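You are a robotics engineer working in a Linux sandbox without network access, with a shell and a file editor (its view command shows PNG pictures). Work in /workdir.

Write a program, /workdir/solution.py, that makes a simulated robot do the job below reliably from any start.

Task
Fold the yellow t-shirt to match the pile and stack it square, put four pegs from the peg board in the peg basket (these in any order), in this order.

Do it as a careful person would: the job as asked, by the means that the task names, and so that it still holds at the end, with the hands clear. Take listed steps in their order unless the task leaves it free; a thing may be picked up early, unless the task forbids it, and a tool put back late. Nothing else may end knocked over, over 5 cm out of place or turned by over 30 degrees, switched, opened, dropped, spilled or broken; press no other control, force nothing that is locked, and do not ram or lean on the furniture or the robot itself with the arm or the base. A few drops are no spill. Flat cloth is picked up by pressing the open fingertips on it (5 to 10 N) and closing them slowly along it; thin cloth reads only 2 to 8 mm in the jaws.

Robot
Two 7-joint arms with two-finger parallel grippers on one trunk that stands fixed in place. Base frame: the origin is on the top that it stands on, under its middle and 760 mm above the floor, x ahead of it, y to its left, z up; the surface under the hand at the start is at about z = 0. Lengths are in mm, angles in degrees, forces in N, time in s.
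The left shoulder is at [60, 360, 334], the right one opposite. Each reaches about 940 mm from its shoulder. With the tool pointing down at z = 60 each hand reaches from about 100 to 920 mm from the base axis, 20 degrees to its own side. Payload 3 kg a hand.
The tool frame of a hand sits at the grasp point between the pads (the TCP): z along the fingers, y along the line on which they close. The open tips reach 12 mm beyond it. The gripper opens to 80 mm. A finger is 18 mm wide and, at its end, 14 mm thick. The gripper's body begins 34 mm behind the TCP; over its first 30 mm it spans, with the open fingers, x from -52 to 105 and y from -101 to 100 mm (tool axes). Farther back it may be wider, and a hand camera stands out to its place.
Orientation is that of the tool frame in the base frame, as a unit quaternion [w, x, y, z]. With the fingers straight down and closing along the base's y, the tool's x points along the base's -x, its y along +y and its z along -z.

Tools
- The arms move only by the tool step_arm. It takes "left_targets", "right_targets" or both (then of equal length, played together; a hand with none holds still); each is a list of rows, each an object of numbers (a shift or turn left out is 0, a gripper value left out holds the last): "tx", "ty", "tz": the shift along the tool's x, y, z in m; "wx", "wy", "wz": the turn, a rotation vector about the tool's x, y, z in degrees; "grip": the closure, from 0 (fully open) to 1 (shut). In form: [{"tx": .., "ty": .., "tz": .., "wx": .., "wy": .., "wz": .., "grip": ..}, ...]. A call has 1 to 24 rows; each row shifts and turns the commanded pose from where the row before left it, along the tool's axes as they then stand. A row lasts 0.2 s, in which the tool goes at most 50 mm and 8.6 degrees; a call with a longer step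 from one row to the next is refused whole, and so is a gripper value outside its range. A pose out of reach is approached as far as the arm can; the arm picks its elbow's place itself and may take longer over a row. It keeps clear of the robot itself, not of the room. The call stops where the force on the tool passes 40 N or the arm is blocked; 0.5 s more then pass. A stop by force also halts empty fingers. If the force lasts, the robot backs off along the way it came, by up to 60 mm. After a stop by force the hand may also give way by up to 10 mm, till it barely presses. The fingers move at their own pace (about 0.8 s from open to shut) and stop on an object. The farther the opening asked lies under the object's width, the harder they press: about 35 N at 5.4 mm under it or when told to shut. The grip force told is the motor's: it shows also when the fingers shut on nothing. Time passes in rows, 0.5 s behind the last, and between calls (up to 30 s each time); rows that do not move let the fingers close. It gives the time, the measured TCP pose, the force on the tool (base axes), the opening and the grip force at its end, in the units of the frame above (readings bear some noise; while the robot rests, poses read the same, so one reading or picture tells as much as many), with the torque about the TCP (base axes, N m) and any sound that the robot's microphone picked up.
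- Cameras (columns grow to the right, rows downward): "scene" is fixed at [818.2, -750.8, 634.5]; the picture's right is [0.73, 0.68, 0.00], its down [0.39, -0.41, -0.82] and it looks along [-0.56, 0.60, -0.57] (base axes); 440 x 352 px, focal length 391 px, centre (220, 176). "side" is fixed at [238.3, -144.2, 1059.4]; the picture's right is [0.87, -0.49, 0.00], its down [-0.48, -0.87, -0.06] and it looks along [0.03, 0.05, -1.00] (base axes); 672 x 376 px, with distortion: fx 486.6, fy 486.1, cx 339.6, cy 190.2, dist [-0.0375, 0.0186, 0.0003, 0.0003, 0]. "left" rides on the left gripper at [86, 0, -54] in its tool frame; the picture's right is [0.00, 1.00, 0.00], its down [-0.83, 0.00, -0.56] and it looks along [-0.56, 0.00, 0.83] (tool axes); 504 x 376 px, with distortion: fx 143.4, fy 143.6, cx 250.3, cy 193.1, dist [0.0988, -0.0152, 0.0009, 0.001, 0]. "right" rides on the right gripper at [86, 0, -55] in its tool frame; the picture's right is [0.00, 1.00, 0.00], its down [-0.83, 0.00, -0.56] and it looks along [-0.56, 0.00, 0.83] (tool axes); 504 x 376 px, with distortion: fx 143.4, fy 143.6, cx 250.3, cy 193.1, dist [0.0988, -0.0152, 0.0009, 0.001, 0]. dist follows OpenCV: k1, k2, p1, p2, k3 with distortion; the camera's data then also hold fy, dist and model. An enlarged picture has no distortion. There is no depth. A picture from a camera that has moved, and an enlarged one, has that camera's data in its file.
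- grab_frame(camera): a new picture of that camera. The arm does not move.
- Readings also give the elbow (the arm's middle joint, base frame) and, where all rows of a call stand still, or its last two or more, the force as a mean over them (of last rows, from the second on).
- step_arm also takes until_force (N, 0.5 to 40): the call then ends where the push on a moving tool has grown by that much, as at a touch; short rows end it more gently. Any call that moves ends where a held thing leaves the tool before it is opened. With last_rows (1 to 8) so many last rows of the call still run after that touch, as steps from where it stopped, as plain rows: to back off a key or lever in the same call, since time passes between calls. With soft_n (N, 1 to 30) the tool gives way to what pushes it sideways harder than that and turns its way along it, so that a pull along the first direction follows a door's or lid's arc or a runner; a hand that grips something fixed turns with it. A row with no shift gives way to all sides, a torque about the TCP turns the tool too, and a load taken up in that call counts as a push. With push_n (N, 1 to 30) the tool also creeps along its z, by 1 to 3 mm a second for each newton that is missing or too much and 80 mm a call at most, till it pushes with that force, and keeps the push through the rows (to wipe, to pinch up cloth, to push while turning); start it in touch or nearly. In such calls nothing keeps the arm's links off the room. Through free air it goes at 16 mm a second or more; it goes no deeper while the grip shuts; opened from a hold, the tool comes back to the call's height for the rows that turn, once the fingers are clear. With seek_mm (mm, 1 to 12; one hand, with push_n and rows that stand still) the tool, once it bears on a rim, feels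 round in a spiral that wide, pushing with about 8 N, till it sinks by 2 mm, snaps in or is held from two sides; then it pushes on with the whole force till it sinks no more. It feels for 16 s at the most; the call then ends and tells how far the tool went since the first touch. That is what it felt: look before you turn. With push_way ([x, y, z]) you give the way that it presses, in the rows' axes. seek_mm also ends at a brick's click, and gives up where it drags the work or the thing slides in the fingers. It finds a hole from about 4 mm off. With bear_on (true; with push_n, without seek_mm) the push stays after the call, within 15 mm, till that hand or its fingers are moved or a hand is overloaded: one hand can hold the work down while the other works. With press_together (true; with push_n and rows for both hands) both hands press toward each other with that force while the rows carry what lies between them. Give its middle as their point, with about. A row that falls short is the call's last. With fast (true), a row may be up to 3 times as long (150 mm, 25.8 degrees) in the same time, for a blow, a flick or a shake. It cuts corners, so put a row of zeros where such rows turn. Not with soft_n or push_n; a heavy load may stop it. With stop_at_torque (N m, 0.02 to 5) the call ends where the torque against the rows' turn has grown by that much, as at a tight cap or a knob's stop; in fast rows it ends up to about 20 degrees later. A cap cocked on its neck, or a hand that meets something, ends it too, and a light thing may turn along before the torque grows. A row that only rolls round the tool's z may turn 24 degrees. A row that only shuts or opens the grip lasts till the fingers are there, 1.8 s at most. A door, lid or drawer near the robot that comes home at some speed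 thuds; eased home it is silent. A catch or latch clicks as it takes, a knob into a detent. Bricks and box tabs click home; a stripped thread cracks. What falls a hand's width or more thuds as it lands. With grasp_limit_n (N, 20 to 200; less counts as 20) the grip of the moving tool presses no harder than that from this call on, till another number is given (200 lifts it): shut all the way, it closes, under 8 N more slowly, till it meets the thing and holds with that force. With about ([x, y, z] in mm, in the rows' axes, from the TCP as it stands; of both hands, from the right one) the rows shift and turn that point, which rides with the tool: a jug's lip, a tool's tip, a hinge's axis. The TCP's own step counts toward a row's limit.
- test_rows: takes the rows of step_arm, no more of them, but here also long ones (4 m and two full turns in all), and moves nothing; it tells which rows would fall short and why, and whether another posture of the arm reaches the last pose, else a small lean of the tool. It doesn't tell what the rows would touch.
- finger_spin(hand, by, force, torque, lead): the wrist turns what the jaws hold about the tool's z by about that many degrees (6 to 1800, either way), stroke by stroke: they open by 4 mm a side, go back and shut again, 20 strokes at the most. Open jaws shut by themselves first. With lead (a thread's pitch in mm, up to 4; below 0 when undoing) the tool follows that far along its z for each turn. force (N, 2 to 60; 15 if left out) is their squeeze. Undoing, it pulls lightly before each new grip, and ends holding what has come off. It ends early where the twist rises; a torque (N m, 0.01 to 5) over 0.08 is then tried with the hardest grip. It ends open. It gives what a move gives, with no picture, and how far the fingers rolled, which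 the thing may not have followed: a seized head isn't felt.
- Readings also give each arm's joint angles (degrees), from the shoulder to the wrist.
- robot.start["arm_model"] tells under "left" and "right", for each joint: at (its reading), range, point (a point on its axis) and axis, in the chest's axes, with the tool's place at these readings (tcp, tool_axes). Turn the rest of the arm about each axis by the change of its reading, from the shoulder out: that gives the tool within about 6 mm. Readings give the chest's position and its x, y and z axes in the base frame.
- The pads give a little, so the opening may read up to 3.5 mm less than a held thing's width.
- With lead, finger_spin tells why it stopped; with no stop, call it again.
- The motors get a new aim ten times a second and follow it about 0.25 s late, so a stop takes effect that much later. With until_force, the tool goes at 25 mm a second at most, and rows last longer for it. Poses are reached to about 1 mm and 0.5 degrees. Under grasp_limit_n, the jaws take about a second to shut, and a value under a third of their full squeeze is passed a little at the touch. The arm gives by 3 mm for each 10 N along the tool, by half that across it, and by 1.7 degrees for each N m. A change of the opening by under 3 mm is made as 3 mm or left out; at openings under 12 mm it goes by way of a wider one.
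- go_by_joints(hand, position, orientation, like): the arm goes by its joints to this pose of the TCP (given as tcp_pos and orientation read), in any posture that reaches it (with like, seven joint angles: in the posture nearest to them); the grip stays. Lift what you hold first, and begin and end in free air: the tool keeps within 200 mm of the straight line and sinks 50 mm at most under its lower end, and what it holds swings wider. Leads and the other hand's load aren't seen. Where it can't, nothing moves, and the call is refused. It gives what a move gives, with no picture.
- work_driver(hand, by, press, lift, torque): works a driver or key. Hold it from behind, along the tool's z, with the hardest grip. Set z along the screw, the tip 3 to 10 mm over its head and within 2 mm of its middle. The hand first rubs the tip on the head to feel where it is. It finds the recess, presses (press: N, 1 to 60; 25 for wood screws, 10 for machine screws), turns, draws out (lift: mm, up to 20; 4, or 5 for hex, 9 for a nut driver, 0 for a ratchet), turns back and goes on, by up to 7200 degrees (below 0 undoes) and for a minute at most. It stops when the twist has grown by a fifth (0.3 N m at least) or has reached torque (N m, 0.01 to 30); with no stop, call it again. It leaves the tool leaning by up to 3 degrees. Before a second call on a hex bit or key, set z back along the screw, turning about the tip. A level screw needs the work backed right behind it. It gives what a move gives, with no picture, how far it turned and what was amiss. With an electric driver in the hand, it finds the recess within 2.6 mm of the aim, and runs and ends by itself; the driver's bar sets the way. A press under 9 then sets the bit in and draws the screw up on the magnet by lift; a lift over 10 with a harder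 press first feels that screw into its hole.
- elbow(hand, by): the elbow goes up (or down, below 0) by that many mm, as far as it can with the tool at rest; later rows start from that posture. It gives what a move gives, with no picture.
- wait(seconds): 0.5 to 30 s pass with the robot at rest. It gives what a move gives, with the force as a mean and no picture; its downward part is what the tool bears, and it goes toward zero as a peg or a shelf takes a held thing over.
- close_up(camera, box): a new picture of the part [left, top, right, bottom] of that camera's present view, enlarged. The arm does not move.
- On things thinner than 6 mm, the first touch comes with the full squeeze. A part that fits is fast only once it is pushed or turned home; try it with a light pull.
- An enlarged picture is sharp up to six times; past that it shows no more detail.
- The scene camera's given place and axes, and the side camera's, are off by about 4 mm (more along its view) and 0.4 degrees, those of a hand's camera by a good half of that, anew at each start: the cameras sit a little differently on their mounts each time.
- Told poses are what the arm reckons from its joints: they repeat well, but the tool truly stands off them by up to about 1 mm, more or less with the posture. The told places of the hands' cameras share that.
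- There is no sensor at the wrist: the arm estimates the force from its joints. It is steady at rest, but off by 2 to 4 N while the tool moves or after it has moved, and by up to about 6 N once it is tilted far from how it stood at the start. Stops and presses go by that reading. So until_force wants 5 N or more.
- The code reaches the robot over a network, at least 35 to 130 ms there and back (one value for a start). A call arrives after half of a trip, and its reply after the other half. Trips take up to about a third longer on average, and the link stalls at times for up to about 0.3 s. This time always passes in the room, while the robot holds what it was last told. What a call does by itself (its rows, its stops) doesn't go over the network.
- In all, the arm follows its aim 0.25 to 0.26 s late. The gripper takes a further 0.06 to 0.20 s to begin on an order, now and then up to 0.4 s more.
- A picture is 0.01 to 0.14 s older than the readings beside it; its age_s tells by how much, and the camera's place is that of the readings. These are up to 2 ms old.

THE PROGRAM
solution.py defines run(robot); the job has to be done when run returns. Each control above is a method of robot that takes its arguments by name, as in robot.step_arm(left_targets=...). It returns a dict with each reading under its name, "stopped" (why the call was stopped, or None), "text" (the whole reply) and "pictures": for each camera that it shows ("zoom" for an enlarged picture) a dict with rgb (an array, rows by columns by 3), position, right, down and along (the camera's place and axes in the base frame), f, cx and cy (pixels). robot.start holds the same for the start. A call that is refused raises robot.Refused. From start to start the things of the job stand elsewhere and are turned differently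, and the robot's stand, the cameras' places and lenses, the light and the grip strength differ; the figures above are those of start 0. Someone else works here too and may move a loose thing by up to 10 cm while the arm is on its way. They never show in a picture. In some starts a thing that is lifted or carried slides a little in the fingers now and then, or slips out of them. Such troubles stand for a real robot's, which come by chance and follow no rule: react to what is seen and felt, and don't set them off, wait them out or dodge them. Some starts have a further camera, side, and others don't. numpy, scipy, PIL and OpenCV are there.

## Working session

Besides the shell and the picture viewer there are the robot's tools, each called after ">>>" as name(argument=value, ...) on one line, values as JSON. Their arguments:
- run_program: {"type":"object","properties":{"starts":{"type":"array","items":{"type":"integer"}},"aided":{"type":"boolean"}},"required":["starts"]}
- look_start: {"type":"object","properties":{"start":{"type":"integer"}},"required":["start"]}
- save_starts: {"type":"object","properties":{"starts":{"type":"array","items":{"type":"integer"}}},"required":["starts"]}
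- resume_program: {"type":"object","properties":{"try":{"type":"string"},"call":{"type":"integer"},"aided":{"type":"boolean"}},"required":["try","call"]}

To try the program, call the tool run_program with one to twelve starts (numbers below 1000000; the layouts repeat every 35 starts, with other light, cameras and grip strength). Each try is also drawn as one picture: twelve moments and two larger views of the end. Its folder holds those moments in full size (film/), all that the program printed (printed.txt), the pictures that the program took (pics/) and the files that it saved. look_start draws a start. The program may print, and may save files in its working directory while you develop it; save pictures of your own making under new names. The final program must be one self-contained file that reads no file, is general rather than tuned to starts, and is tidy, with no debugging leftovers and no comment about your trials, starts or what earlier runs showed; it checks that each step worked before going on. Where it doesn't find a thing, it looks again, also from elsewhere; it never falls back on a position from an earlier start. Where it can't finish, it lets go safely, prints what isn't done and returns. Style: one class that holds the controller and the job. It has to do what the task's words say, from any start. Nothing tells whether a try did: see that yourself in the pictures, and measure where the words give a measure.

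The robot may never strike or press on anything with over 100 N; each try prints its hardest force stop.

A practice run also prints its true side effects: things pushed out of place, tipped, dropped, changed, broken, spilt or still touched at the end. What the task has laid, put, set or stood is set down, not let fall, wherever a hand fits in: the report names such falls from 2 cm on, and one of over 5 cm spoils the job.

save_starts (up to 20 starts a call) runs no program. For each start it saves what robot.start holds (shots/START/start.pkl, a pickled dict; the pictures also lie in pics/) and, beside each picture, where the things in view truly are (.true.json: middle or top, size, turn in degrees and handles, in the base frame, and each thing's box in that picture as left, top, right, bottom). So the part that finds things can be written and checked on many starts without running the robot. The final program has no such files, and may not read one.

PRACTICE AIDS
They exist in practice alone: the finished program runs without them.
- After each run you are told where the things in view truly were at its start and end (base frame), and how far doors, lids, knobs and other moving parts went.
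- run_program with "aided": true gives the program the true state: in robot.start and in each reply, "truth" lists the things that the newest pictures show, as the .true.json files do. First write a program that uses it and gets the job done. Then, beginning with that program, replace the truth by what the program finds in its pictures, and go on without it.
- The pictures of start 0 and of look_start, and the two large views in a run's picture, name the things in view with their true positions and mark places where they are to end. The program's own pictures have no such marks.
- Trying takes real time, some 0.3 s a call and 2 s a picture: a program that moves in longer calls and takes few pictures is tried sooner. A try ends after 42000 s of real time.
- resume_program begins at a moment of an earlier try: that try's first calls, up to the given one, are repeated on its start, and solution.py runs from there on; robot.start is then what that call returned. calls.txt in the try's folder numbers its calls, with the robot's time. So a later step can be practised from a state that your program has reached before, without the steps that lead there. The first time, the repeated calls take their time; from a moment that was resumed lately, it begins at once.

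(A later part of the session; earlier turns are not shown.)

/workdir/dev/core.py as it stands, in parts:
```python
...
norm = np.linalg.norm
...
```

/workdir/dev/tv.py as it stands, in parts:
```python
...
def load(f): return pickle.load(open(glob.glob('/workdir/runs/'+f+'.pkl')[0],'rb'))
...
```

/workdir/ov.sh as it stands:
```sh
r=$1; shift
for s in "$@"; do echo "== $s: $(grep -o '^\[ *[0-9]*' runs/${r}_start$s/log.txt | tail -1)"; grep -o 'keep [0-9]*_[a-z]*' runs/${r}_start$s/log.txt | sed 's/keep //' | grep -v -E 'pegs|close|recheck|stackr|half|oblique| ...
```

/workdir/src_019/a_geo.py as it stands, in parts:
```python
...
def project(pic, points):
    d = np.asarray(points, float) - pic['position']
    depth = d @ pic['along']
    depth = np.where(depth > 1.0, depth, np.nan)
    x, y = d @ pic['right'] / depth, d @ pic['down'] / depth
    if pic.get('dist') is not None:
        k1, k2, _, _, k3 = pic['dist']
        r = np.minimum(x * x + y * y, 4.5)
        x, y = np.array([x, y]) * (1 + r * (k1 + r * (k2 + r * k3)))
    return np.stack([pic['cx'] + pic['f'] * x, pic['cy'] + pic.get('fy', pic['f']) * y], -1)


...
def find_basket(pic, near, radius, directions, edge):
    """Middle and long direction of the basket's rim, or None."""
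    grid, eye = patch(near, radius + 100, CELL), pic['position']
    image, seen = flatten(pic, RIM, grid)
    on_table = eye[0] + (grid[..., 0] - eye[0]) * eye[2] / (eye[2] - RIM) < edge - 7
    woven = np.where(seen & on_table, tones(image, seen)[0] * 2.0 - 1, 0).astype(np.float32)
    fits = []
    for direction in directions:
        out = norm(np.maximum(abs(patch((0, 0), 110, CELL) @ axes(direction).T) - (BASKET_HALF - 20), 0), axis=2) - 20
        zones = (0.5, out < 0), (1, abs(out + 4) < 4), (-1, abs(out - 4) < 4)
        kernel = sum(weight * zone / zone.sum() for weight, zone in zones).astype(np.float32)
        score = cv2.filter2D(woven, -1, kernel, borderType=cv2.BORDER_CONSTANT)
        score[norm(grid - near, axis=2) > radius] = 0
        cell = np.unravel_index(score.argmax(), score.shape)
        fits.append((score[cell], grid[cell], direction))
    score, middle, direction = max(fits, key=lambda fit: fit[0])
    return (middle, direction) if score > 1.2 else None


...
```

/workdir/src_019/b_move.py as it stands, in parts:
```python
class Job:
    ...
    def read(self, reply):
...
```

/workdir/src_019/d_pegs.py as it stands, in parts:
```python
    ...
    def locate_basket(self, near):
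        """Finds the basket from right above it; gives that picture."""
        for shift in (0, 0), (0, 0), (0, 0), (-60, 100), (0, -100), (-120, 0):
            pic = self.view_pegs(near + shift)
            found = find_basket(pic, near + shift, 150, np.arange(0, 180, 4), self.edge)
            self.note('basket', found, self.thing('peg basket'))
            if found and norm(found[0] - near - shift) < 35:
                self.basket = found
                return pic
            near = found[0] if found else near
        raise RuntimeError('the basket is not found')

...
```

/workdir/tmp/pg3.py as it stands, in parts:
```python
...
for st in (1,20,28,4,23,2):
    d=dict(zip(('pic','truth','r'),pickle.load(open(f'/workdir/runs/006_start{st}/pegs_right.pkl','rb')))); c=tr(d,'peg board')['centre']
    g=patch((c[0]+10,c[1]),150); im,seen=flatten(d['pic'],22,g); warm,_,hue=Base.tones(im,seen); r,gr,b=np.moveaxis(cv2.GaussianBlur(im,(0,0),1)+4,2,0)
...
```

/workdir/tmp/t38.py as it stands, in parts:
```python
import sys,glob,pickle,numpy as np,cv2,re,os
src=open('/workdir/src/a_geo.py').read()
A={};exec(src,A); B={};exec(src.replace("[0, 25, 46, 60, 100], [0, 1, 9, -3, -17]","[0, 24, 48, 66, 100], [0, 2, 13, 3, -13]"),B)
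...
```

View /workdir/tmp/o.jpg

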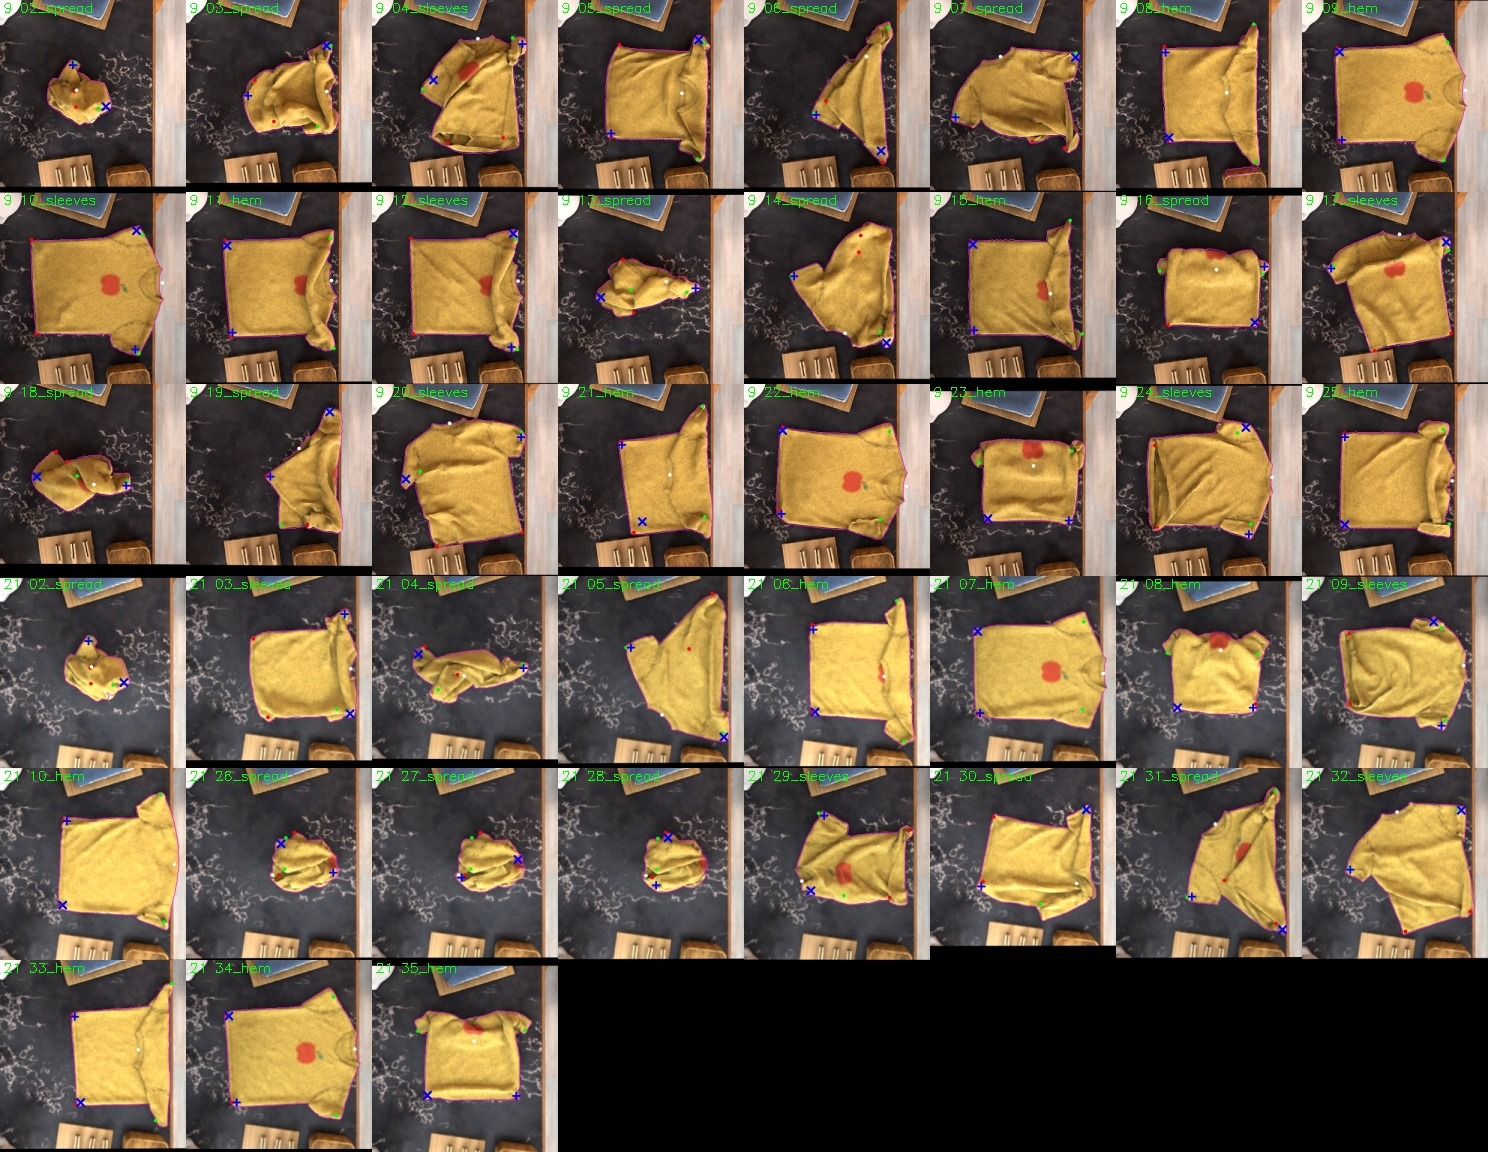

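```bash
cd /workdir; awk '/keep 39_flip/,/keep 45/' runs/019_start21/log.txt | cut -c1-190 | grep -v -E 'clear|overhead' | head -48; awk '/keep 26_spread/,/keep 28/' runs/019_start21/log.txt | cut -c1-190 | head -24; grep -h TROUBLE runs/019_start{2,4,5,7,9,13,14,16,17,20,21}/log.txt | sed -E 's/stopped in row [0-9]+ \([a-z]* hand\)//; s/limit at.*measured one//; s/; the commanded.*one//' | sort | uniq -c | sort -rn
```

```text
    keep 39_flip [[193.0, -128.0, 15.0], [186.0, 32.0, 21.0], [533.0, 47.0, 38.0], [544.0, -152.0, 17.0]] [607.0, 25.0, 2.0] 0.72 40.0
[8286|617.8] pinch 12 L 216 -135 139 (0 -1 1) F -1 -0 0 w29.9 g0 j14/26 R 531 -174 140 (0 -1 -0) F -0 -1 -1 w29.6 g0 j13/17
[8291|618.8] pinch 2 L 216 -137 72 (0 0 0) F -1 2 1 w29.9 g0 j24/20 R 531 -175 72 (-0 0 0) F -0 1 -1 w29.6 g0 j22/13
[8297|621.3] feel {'until_force': 5} 10 L 216 -137 34 (0 0 -12) F -3 -2 -0 w29.9 g0 j30/17 R 531 -175 34 (0 1 -12) F 0 0 -1 w29.6 g0 j28/10
       stopped in row 9 (left hand): the force on the tool changed by as much as was asked; the commanded pose now lies on the row's line, as far along as the tool got []
[8299|622.1] feel 1 L 216 -137 37 (-0 -0 -0) F -2 -1 -1 w29.9 g0 j29/17 R 531 -175 37 (-0 -0 -0) F 1 1 -1 w29.6 g0 j27/11
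[8310|623.5] feel {'until_force': 5} 4 L 216 -137 22 (-0 0 0) F -1 -1 2 w29.9 g0 j31/15 R 532 -175 23 (-0 0 -1) F 1 -0 -1 w29.6 g0 j30/9
[8409|629.9] pinch {'push_n': 7} 5 R 532 -175 17 (-0 0 6) F -1 -2 7 w4.1 g14 j30/9 L 217 -138 16 (-1 1 6) F -0 -4 5 w0.0 g29 j32/14
    MISSED ['left']
[8438|631.6] pinch 1 L 217 -138 17 (0 -0 -1) F 0 -2 2 w38.0 g0 j32/14
[8452|632.4] pinch 1 L 216 -136 19 (0 -2 4) F -2 -2 0 w38.0 g0 j32/15
[8495|634.8] pinch {'push_n': 7} 5 L 218 -138 16 (-1 2 2) F -0 1 8 w0.0 g28 j32/15
    MISSED ['left']
[8524|636.5] pinch 1 L 218 -138 17 (0 0 -0) F -2 -1 3 w44.4 g0 j32/15
[8539|637.3] pinch 1 L 217 -136 18 (0 -2 3) F -2 -2 -2 w44.4 g0 j32/15
[8574|639.3] pinch {'push_n': 7} 5 L 219 -138 16 (-1 2 2) F 1 0 6 w0.0 g27 j32/15
    TROUBLE the cloth is not caught fold_side>pinch
[8602|641.1] fold_side 1 L 219 -138 17 (0 0 -0) F -0 0 1 w29.9 g0 j32/15 R 532 -175 17 (-0 -0 -0) F 1 -0 2 w30.2 g0 j30/9
    free edge right [152.0, 154.0, 162.0, 174.0, 178.0, 178.0, 178.0, 178.0, 152.0] low [158.0, 156.0, 156.0, 158.0, 156.0]
    keep 40_flip [[191.0, -139.0, 11.0], [188.0, 21.0, 19.0], [533.0, 46.0, 37.0], [543.0, -157.0, 22.0]] [607.0, 24.0, 2.0] 0.72 40.0
[8631|647.8] pinch 12 L 213 -148 140 (1 2 -0) F -1 -0 2 w29.9 g0 j21/46 R 534 -176 139 (-1 1 1) F 0 -0 -1 w30.2 g0 j14/24
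[8633|648.8] pinch 2 L 214 -146 73 (-1 -0 -1) F -1 -4 3 w29.9 g0 j30/37 R 533 -175 73 (-0 0 -1) F 1 0 -1 w30.2 g0 j23/19
[8638|650.7] feel {'until_force': 5} 11 L 215 -146 51 (-1 -0 -29) F -0 -1 1 w29.9 g0 j33/34 R 532 -175 50 (0 0 -28) F 2 0 -2 w30.2 g0 j26/17
       stopped in row 7 (left hand): the force on the tool changed by as much as was asked; the commanded pose now lies on the row's line, as far along as the tool got []
[8639|651.5] feel 1 L 214 -147 53 (0 0 1) F -1 -1 -1 w29.9 g0 j32/35 R 533 -175 54 (-0 -0 -0) F 1 0 -2 w30.2 g0 j26/18
[8654|653.5] feel {'until_force': 5} 7 L 213 -146 22 (1 -0 -0) F -2 -2 2 w29.9 g0 j37/32 R 533 -175 21 (0 -0 1) F -0 1 -2 w30.2 g0 j31/15
[8701|656.3] pinch {'push_n': 7} 5 R 533 -175 17 (-0 0 5) F -1 -0 8 w3.8 g37 j31/15 L 215 -147 16 (-1 1 6) F -1 -1 8 w0.0 g29 j38/31
    MISSED ['left']
[8729|658.1] pinch 1 L 215 -148 17 (0 0 -0) F -2 -1 3 w38.0 g0 j38/31
[8740|658.9] pinch 1 L 215 -146 19 (-0 -1 3) F -1 0 -1 w38.0 g0 j37/31
[8770|661.3] pinch {'push_n': 7} 5 L 216 -147 16 (-0 1 3) F -0 2 9 w0.0 g28 j38/31
    MISSED ['left']
[8788|663.0] pinch 1 L 215 -148 16 (0 0 -0) F 0 -1 3 w44.4 g0 j38/31
[8797|663.8] pinch 1 L 215 -146 19 (0 -1 3) F 0 1 -1 w44.4 g0 j37/31
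[8818|665.8] pinch {'push_n': 7} 5 L 216 -147 16 (-1 1 2) F -0 0 7 w0.0 g29 j38/31
    TROUBLE the cloth is not caught fold_side>pinch
[8843|668.0] fold_side 1 L 216 -147 17 (-0 0 -0) F 0 -2 1 w29.9 g0 j38/31 R 533 -175 18 (0 -0 -1) F 1 -0 -2 w29.9 g0 j31/15
    free edge right [156.0, 156.0, 162.0, 174.0, 178.0, 178.0, 178.0, 178.0, 154.0] low [162.0, 160.0, 162.0, 162.0, 160.0]
    keep 41_flip [[192.0, -147.0, 7.0], [189.0, 13.0, 19.0], [534.0, 45.0, 37.0], [545.0, -158.0, 22.0]] [607.0, 23.0, 2.0] 0.71 40.0
[8864|676.4] pinch 12 L 215 -151 140 (-1 0 -0) F -0 0 1 w29.9 g0 j-27/122 R 534 -174 140 (1 -1 0) F -0 -1 -2 w29.9 g0 j15/33
[8870|680.7] pinch joints left L 214 -151 140 (-0 -0 0) F -1 -2 1 w29.9 g0 j14/0
[8873|682.4] pinch 2 L 214 -151 73 (-0 0 -1) F -0 -1 1 w29.9 g0 j23/0 R 534 -176 73 (0 1 -1) F 0 0 -1 w29.9 g0 j25/27
[8883|685.2] feel {'until_force': 5} 11 L 215 -150 22 (-1 -0 0) F -2 -0 4 w29.9 g0 j31/-3 R 535 -175 22 (0 -0 0) F 0 -0 -1 w29.9 g0 j32/21
[8913|687.8] pinch {'push_n': 7} 5 R 536 -175 17 (-1 0 5) F -1 1 8 w3.8 g37 j33/21 L 215 -151 16 (-1 1 6) F -1 -1 7 w0.0 g29 j32/-3
    MISSED ['left']
[8931|689.6] pinch 1 L 215 -152 17 (0 0 -0) F -1 -1 1 w38.0 g0 j32/-3
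[8939|690.4] pinch 1 L 216 -151 19 (-0 -1 2) F -1 -2 0 w38.0 g0 j31/-3
[8960|692.4] pinch {'push_n': 7} 5 L 217 -151 16 (-1 0 3) F -1 1 7 w0.0 g27 j32/-3
    keep 26_spread [[367.0, -27.0, 2.0], [419.0, 114.0, 3.0], [393.0, 96.0, 3.0], [388.0, -9.0, 11.0]] [348.0, -29.0, 41.0] 0.21 75.0
[5397|357.4] pinch 8 L 374 76 139 (1 -1 1) F -1 1 2 w36.0 g0 j0/-42 R 552 -20 139 (-2 1 1) F -0 1 0 w36.0 g0 j23/-7
[5398|358.2] pinch 4 L 375 76 130 (0 -1 -108) F -3 0 3 w36.0 g0 j3/-41 R 551 -20 93 (-1 0 -71) F 1 -1 1 w36.0 g0 j28/-3
    TROUBLE an arm fell short of its goal open_out>shake>spread>hoist>pinch>go>play
[5400|359.0] recover 1 L 375 76 130 (0 0 -0) F -3 0 3 w36.0 g0 j3/-41 R 551 -20 93 (0 0 0) F 1 -0 0 w36.0 g0 j28/-3
[5404|362.1] clear 10 L 340 5 560 (-0 0 -0) F -1 1 0 w40.0 g0 j-9/-27 R 399 -401 340 (1 1 0) F -0 1 -0 w40.0 g0 j-38/-12
    look [] red 884.0 leaf 0.0 hem None
    keep 27_spread [[367.0, -27.0, 2.0], [419.0, 114.0, 3.0], [393.0, 96.0, 3.0], [388.0, -9.0, 11.0]] [348.0, -29.0, 41.0] 0.21 75.0
[5414|367.7] pinch 9 L 546 26 139 (1 -1 1) F -2 -0 -2 w36.0 g0 j24/22 R 357 -37 139 (1 1 1) F 1 -1 -1 w36.0 g0 j3/33
[5426|369.1] pinch 4 L 547 25 22 (-0 -0 0) F 1 -1 1 w36.0 g0 j39/16 R 358 -35 22 (0 -1 -0) F 0 -0 0 w36.0 g0 j25/16
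[5468|371.5] pinch {'push_n': 7} 5 L 546 26 13 (0 -0 8) F -4 1 9 w0.0 g29 j40/16 R 359 -34 16 (-1 -1 6) F 1 0 6 w4.6 g23 j26/14
    MISSED ['left']
[5508|373.6] pinch 1 L 546 26 13 (0 -0 -0) F -0 -2 1 w44.1 g0 j40/16
[5523|374.4] pinch 1 L 546 26 15 (0 -0 3) F -0 -1 -0 w44.1 g0 j39/16
[5561|376.4] pinch {'push_n': 7} 5 L 547 26 13 (-1 0 2) F -4 -0 8 w0.0 g29 j40/16
    MISSED ['left']
[5599|378.2] pinch 1 L 547 26 13 (0 0 0) F -1 -1 -0 w50.2 g0 j40/16
[5616|379.0] pinch 1 L 547 26 16 (0 -0 2) F -2 -1 -1 w50.2 g0 j39/16
[5657|381.0] pinch {'push_n': 7} 5 L 547 24 13 (0 1 3) F 0 -1 6 w0.0 g27 j40/16
    TROUBLE the cloth is not caught open_out>shake>spread>hoist>pinch
[5703|383.1] recover 1 L 547 25 13 (0 -0 0) F 0 1 3 w36.0 g0 j40/16 R 359 -34 18 (0 -1 -2) F 0 0 -1 w36.0 g0 j25/14
[5729|386.1] clear 11 L 340 4 558 (-0 0 2) F 2 -0 2 w40.0 g0 j-23/61 R 401 -402 335 (-1 2 5) F 0 1 -1 w40.3 g0 j-38/-14
    look [] red 764.0 leaf 0.0 hem None
    keep 28_spread [[371.0, -34.0, 2.0], [418.0, 115.0, 3.0], [393.0, 97.0, 4.0], [387.0, -9.0, 10.0]] [351.0, -27.0, 21.0] 0.21 71.0
     10     TROUBLE : the force on the tool passed its  blaming>pinch>play
      4     TROUBLE the cloth is not caught fold_side>pinch
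      2     TROUBLE the shirt does not come open blaming>fold_shirt>open_out
      2     TROUBLE : the held thing left the tool open_out>shake>spread>stretch>go>play
      1     TROUBLE the cloth is not caught open_out>shake>turn>hoist>pinch
      1     TROUBLE the cloth is not caught open_out>shake>spread>hoist>pinch
      1     TROUBLE the cloth has slipped open_out>shake>spread>hoist>check_hold
      1     TROUBLE an arm fell short of its goal open_out>shake>spread>hoist>pinch>go>play
      1     TROUBLE an arm fell short of its goal blaming>fold_shirt>lay_on_pile>go>play
      1     TROUBLE a hand cannot get to its place open_out>shake>spread>hoist>pinch>travel
      1     TROUBLE : the force on the tool passed its  open_out>shake>turn>hoist>pinch>set_jaws>go>play
      1     TROUBLE : the force on the tool passed its  open_out>shake>lay_by_hem>hoist>go>play
      1     TROUBLE : the force on the tool passed its  blaming>pinch>go>play
      1     TROUBLE : the arm was blocked blaming>fold_shirt>lay_on_pile>go>play
```

```bash
cd /workdir; grep -c '    recheck \[' runs/01[3-9]_start*/log.txt | awk -F: '{s+=$2} END{print s}'; grep '    recheck None' runs/01[3-9]_start*/log.txt | cut -c1-150; cat > tmp/t39.py <<'E'
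import glob,pickle,numpy as np,re
src=open('/workdir/src/a_geo.py').read().replace("return (middle, direction) if score > 1.2 else None","return middle, direction, score"); exec(src)
R=[]
for f in sorted(glob.glob('runs/01[4-9]_start*/*_recheck.pkl')):
    d=pickle.load(open(f,'rb')); b={t['name']:t for t in d['truth'] or []}.get('peg basket')
    m,w,s=find_basket(d['pic'],d['basket'][0],20,d['basket'][1]+np.arange(-8,9,2),d['edge'])
    R.append((round(float(s),2),f[5:-12],None if not b else round(norm(m-b['centre'][:2]))))
R.sort(); print(R[:14],len(R)); print(np.percentile([r[0] for r in R],[10,50,90]), max(r[2] or 0 for r in R if r[0]>1.2))
R=[]
for f in sorted(glob.glob('runs/01[4-9]_start*/*_pegs.pkl')):
    d=pickle.load(open(f,'rb')); T={t['name']:t for t in d['truth'] or []}; b,p=T.get('peg basket'),T.get('peg board')
    if not b or not p or norm(d['pic']['position'][:2]-b['centre'][:2])>60 or int(f.split('/')[-1][:2])%3: continue
    R.append([find_basket(d['pic'],np.array(t['centre'][:2]),40,np.arange(0,180,6),d['edge'])[2] for t in(b,p)])
print(np.percentile(R,[0,10,50,90,100],axis=0).round(2))
E
python3 tmp/t39.py; grep -B3 -m1 '    basket' runs/019_start6/log.txt | cut -c1-150
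```

```text
197
runs/013_start1/log.txt:    recheck None {'centre': [540.0, -424.0, 25.0], 'size': [150.0, 130.0, 50.0], 'yaw': 80.0, 'tilt': 0, 'foot_top_z': [0.0, 5
runs/013_start26/log.txt:    recheck None {'centre': [559.0, -273.0, 25.0], 'size': [150.0, 130.0, 50.0], 'yaw': 85.0, 'tilt': 0, 'foot_top_z': [0.0, 
runs/017_start26/log.txt:    recheck None {'centre': [555.0, -272.0, 25.0], 'size': [150.0, 130.0, 50.0], 'yaw': 86.0, 'tilt': 0, 'foot_top_z': [0.0, 
runs/019_start6/log.txt:    recheck None {'centre': [535.0, -385.0, 25.0], 'size': [150.0, 130.0, 50.0], 'yaw': 92.0, 'tilt': 0, 'foot_top_z': [0.0, 5
runs/019_start6/log.txt:    recheck None {'centre': [549.0, -391.0, 25.0], 'size': [150.0, 130.0, 50.0], 'yaw': 88.0, 'tilt': 0, 'foot_top_z': [0.0, 5
runs/019_start6/log.txt:    recheck None {'centre': [548.0, -385.0, 25.0], 'size': [150.0, 130.0, 50.0], 'yaw': 94.0, 'tilt': 0, 'foot_top_z': [0.0, 5
runs/019_start6/log.txt:    recheck None {'centre': [548.0, -385.0, 25.0], 'size': [150.0, 130.0, 50.0], 'yaw': 94.0, 'tilt': 0, 'foot_top_z': [0.0, 5
[(0.91, '019_start6/64', 199), (0.96, '019_start6/69', 197), (1.02, '019_start6/22', 191), (1.11, '019_start6/38', 209), (1.18, '017_start26/31', 9), (1.2, '017_start26/27', 8), (1.2, '018_start11/29', 6), (1.21, '014_start24/22', 5), (1.22, '014_start28/23', 9), (1.22, '018_start1/21', 5), (1.23, '014_start1/22', 6), (1.23, '017_start28/29', 9), (1.24, '014_start1/19', 6), (1.25, '017_start26/24', 7)] 161
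[1.26 1.35 1.52] 11
[[1.49 1.38]
 [1.66 1.5 ]
 [1.87 1.61]
 [2.07 1.74]
 [2.22 1.78]]
    RESULT True
[3137|184.6] clear 7 L 339 -110 560 (1 -0 -0) F -1 2 -1 w40.2 g0 j12/14 R 401 -400 340 (-1 0 -0) F -0 -1 0 w39.7 g0 j-47/-36
[3145|187.7] clear 7 L 400 400 340 (0 -0 0) F -2 -3 2 w40.2 g0 j-43/-28 R 472 -313 331 (-0 1 -1) F 0 -0 0 w33.8 g0 j-22/-28
    basket [[374.1, -390.8], 0] {'centre': [535.0, -385.0, 25.0], 'size': [150.0, 130.0, 50.0], 'yaw': 92.0, 'tilt': 0, 'foot_top_z': [0.0, 50.0]}
```

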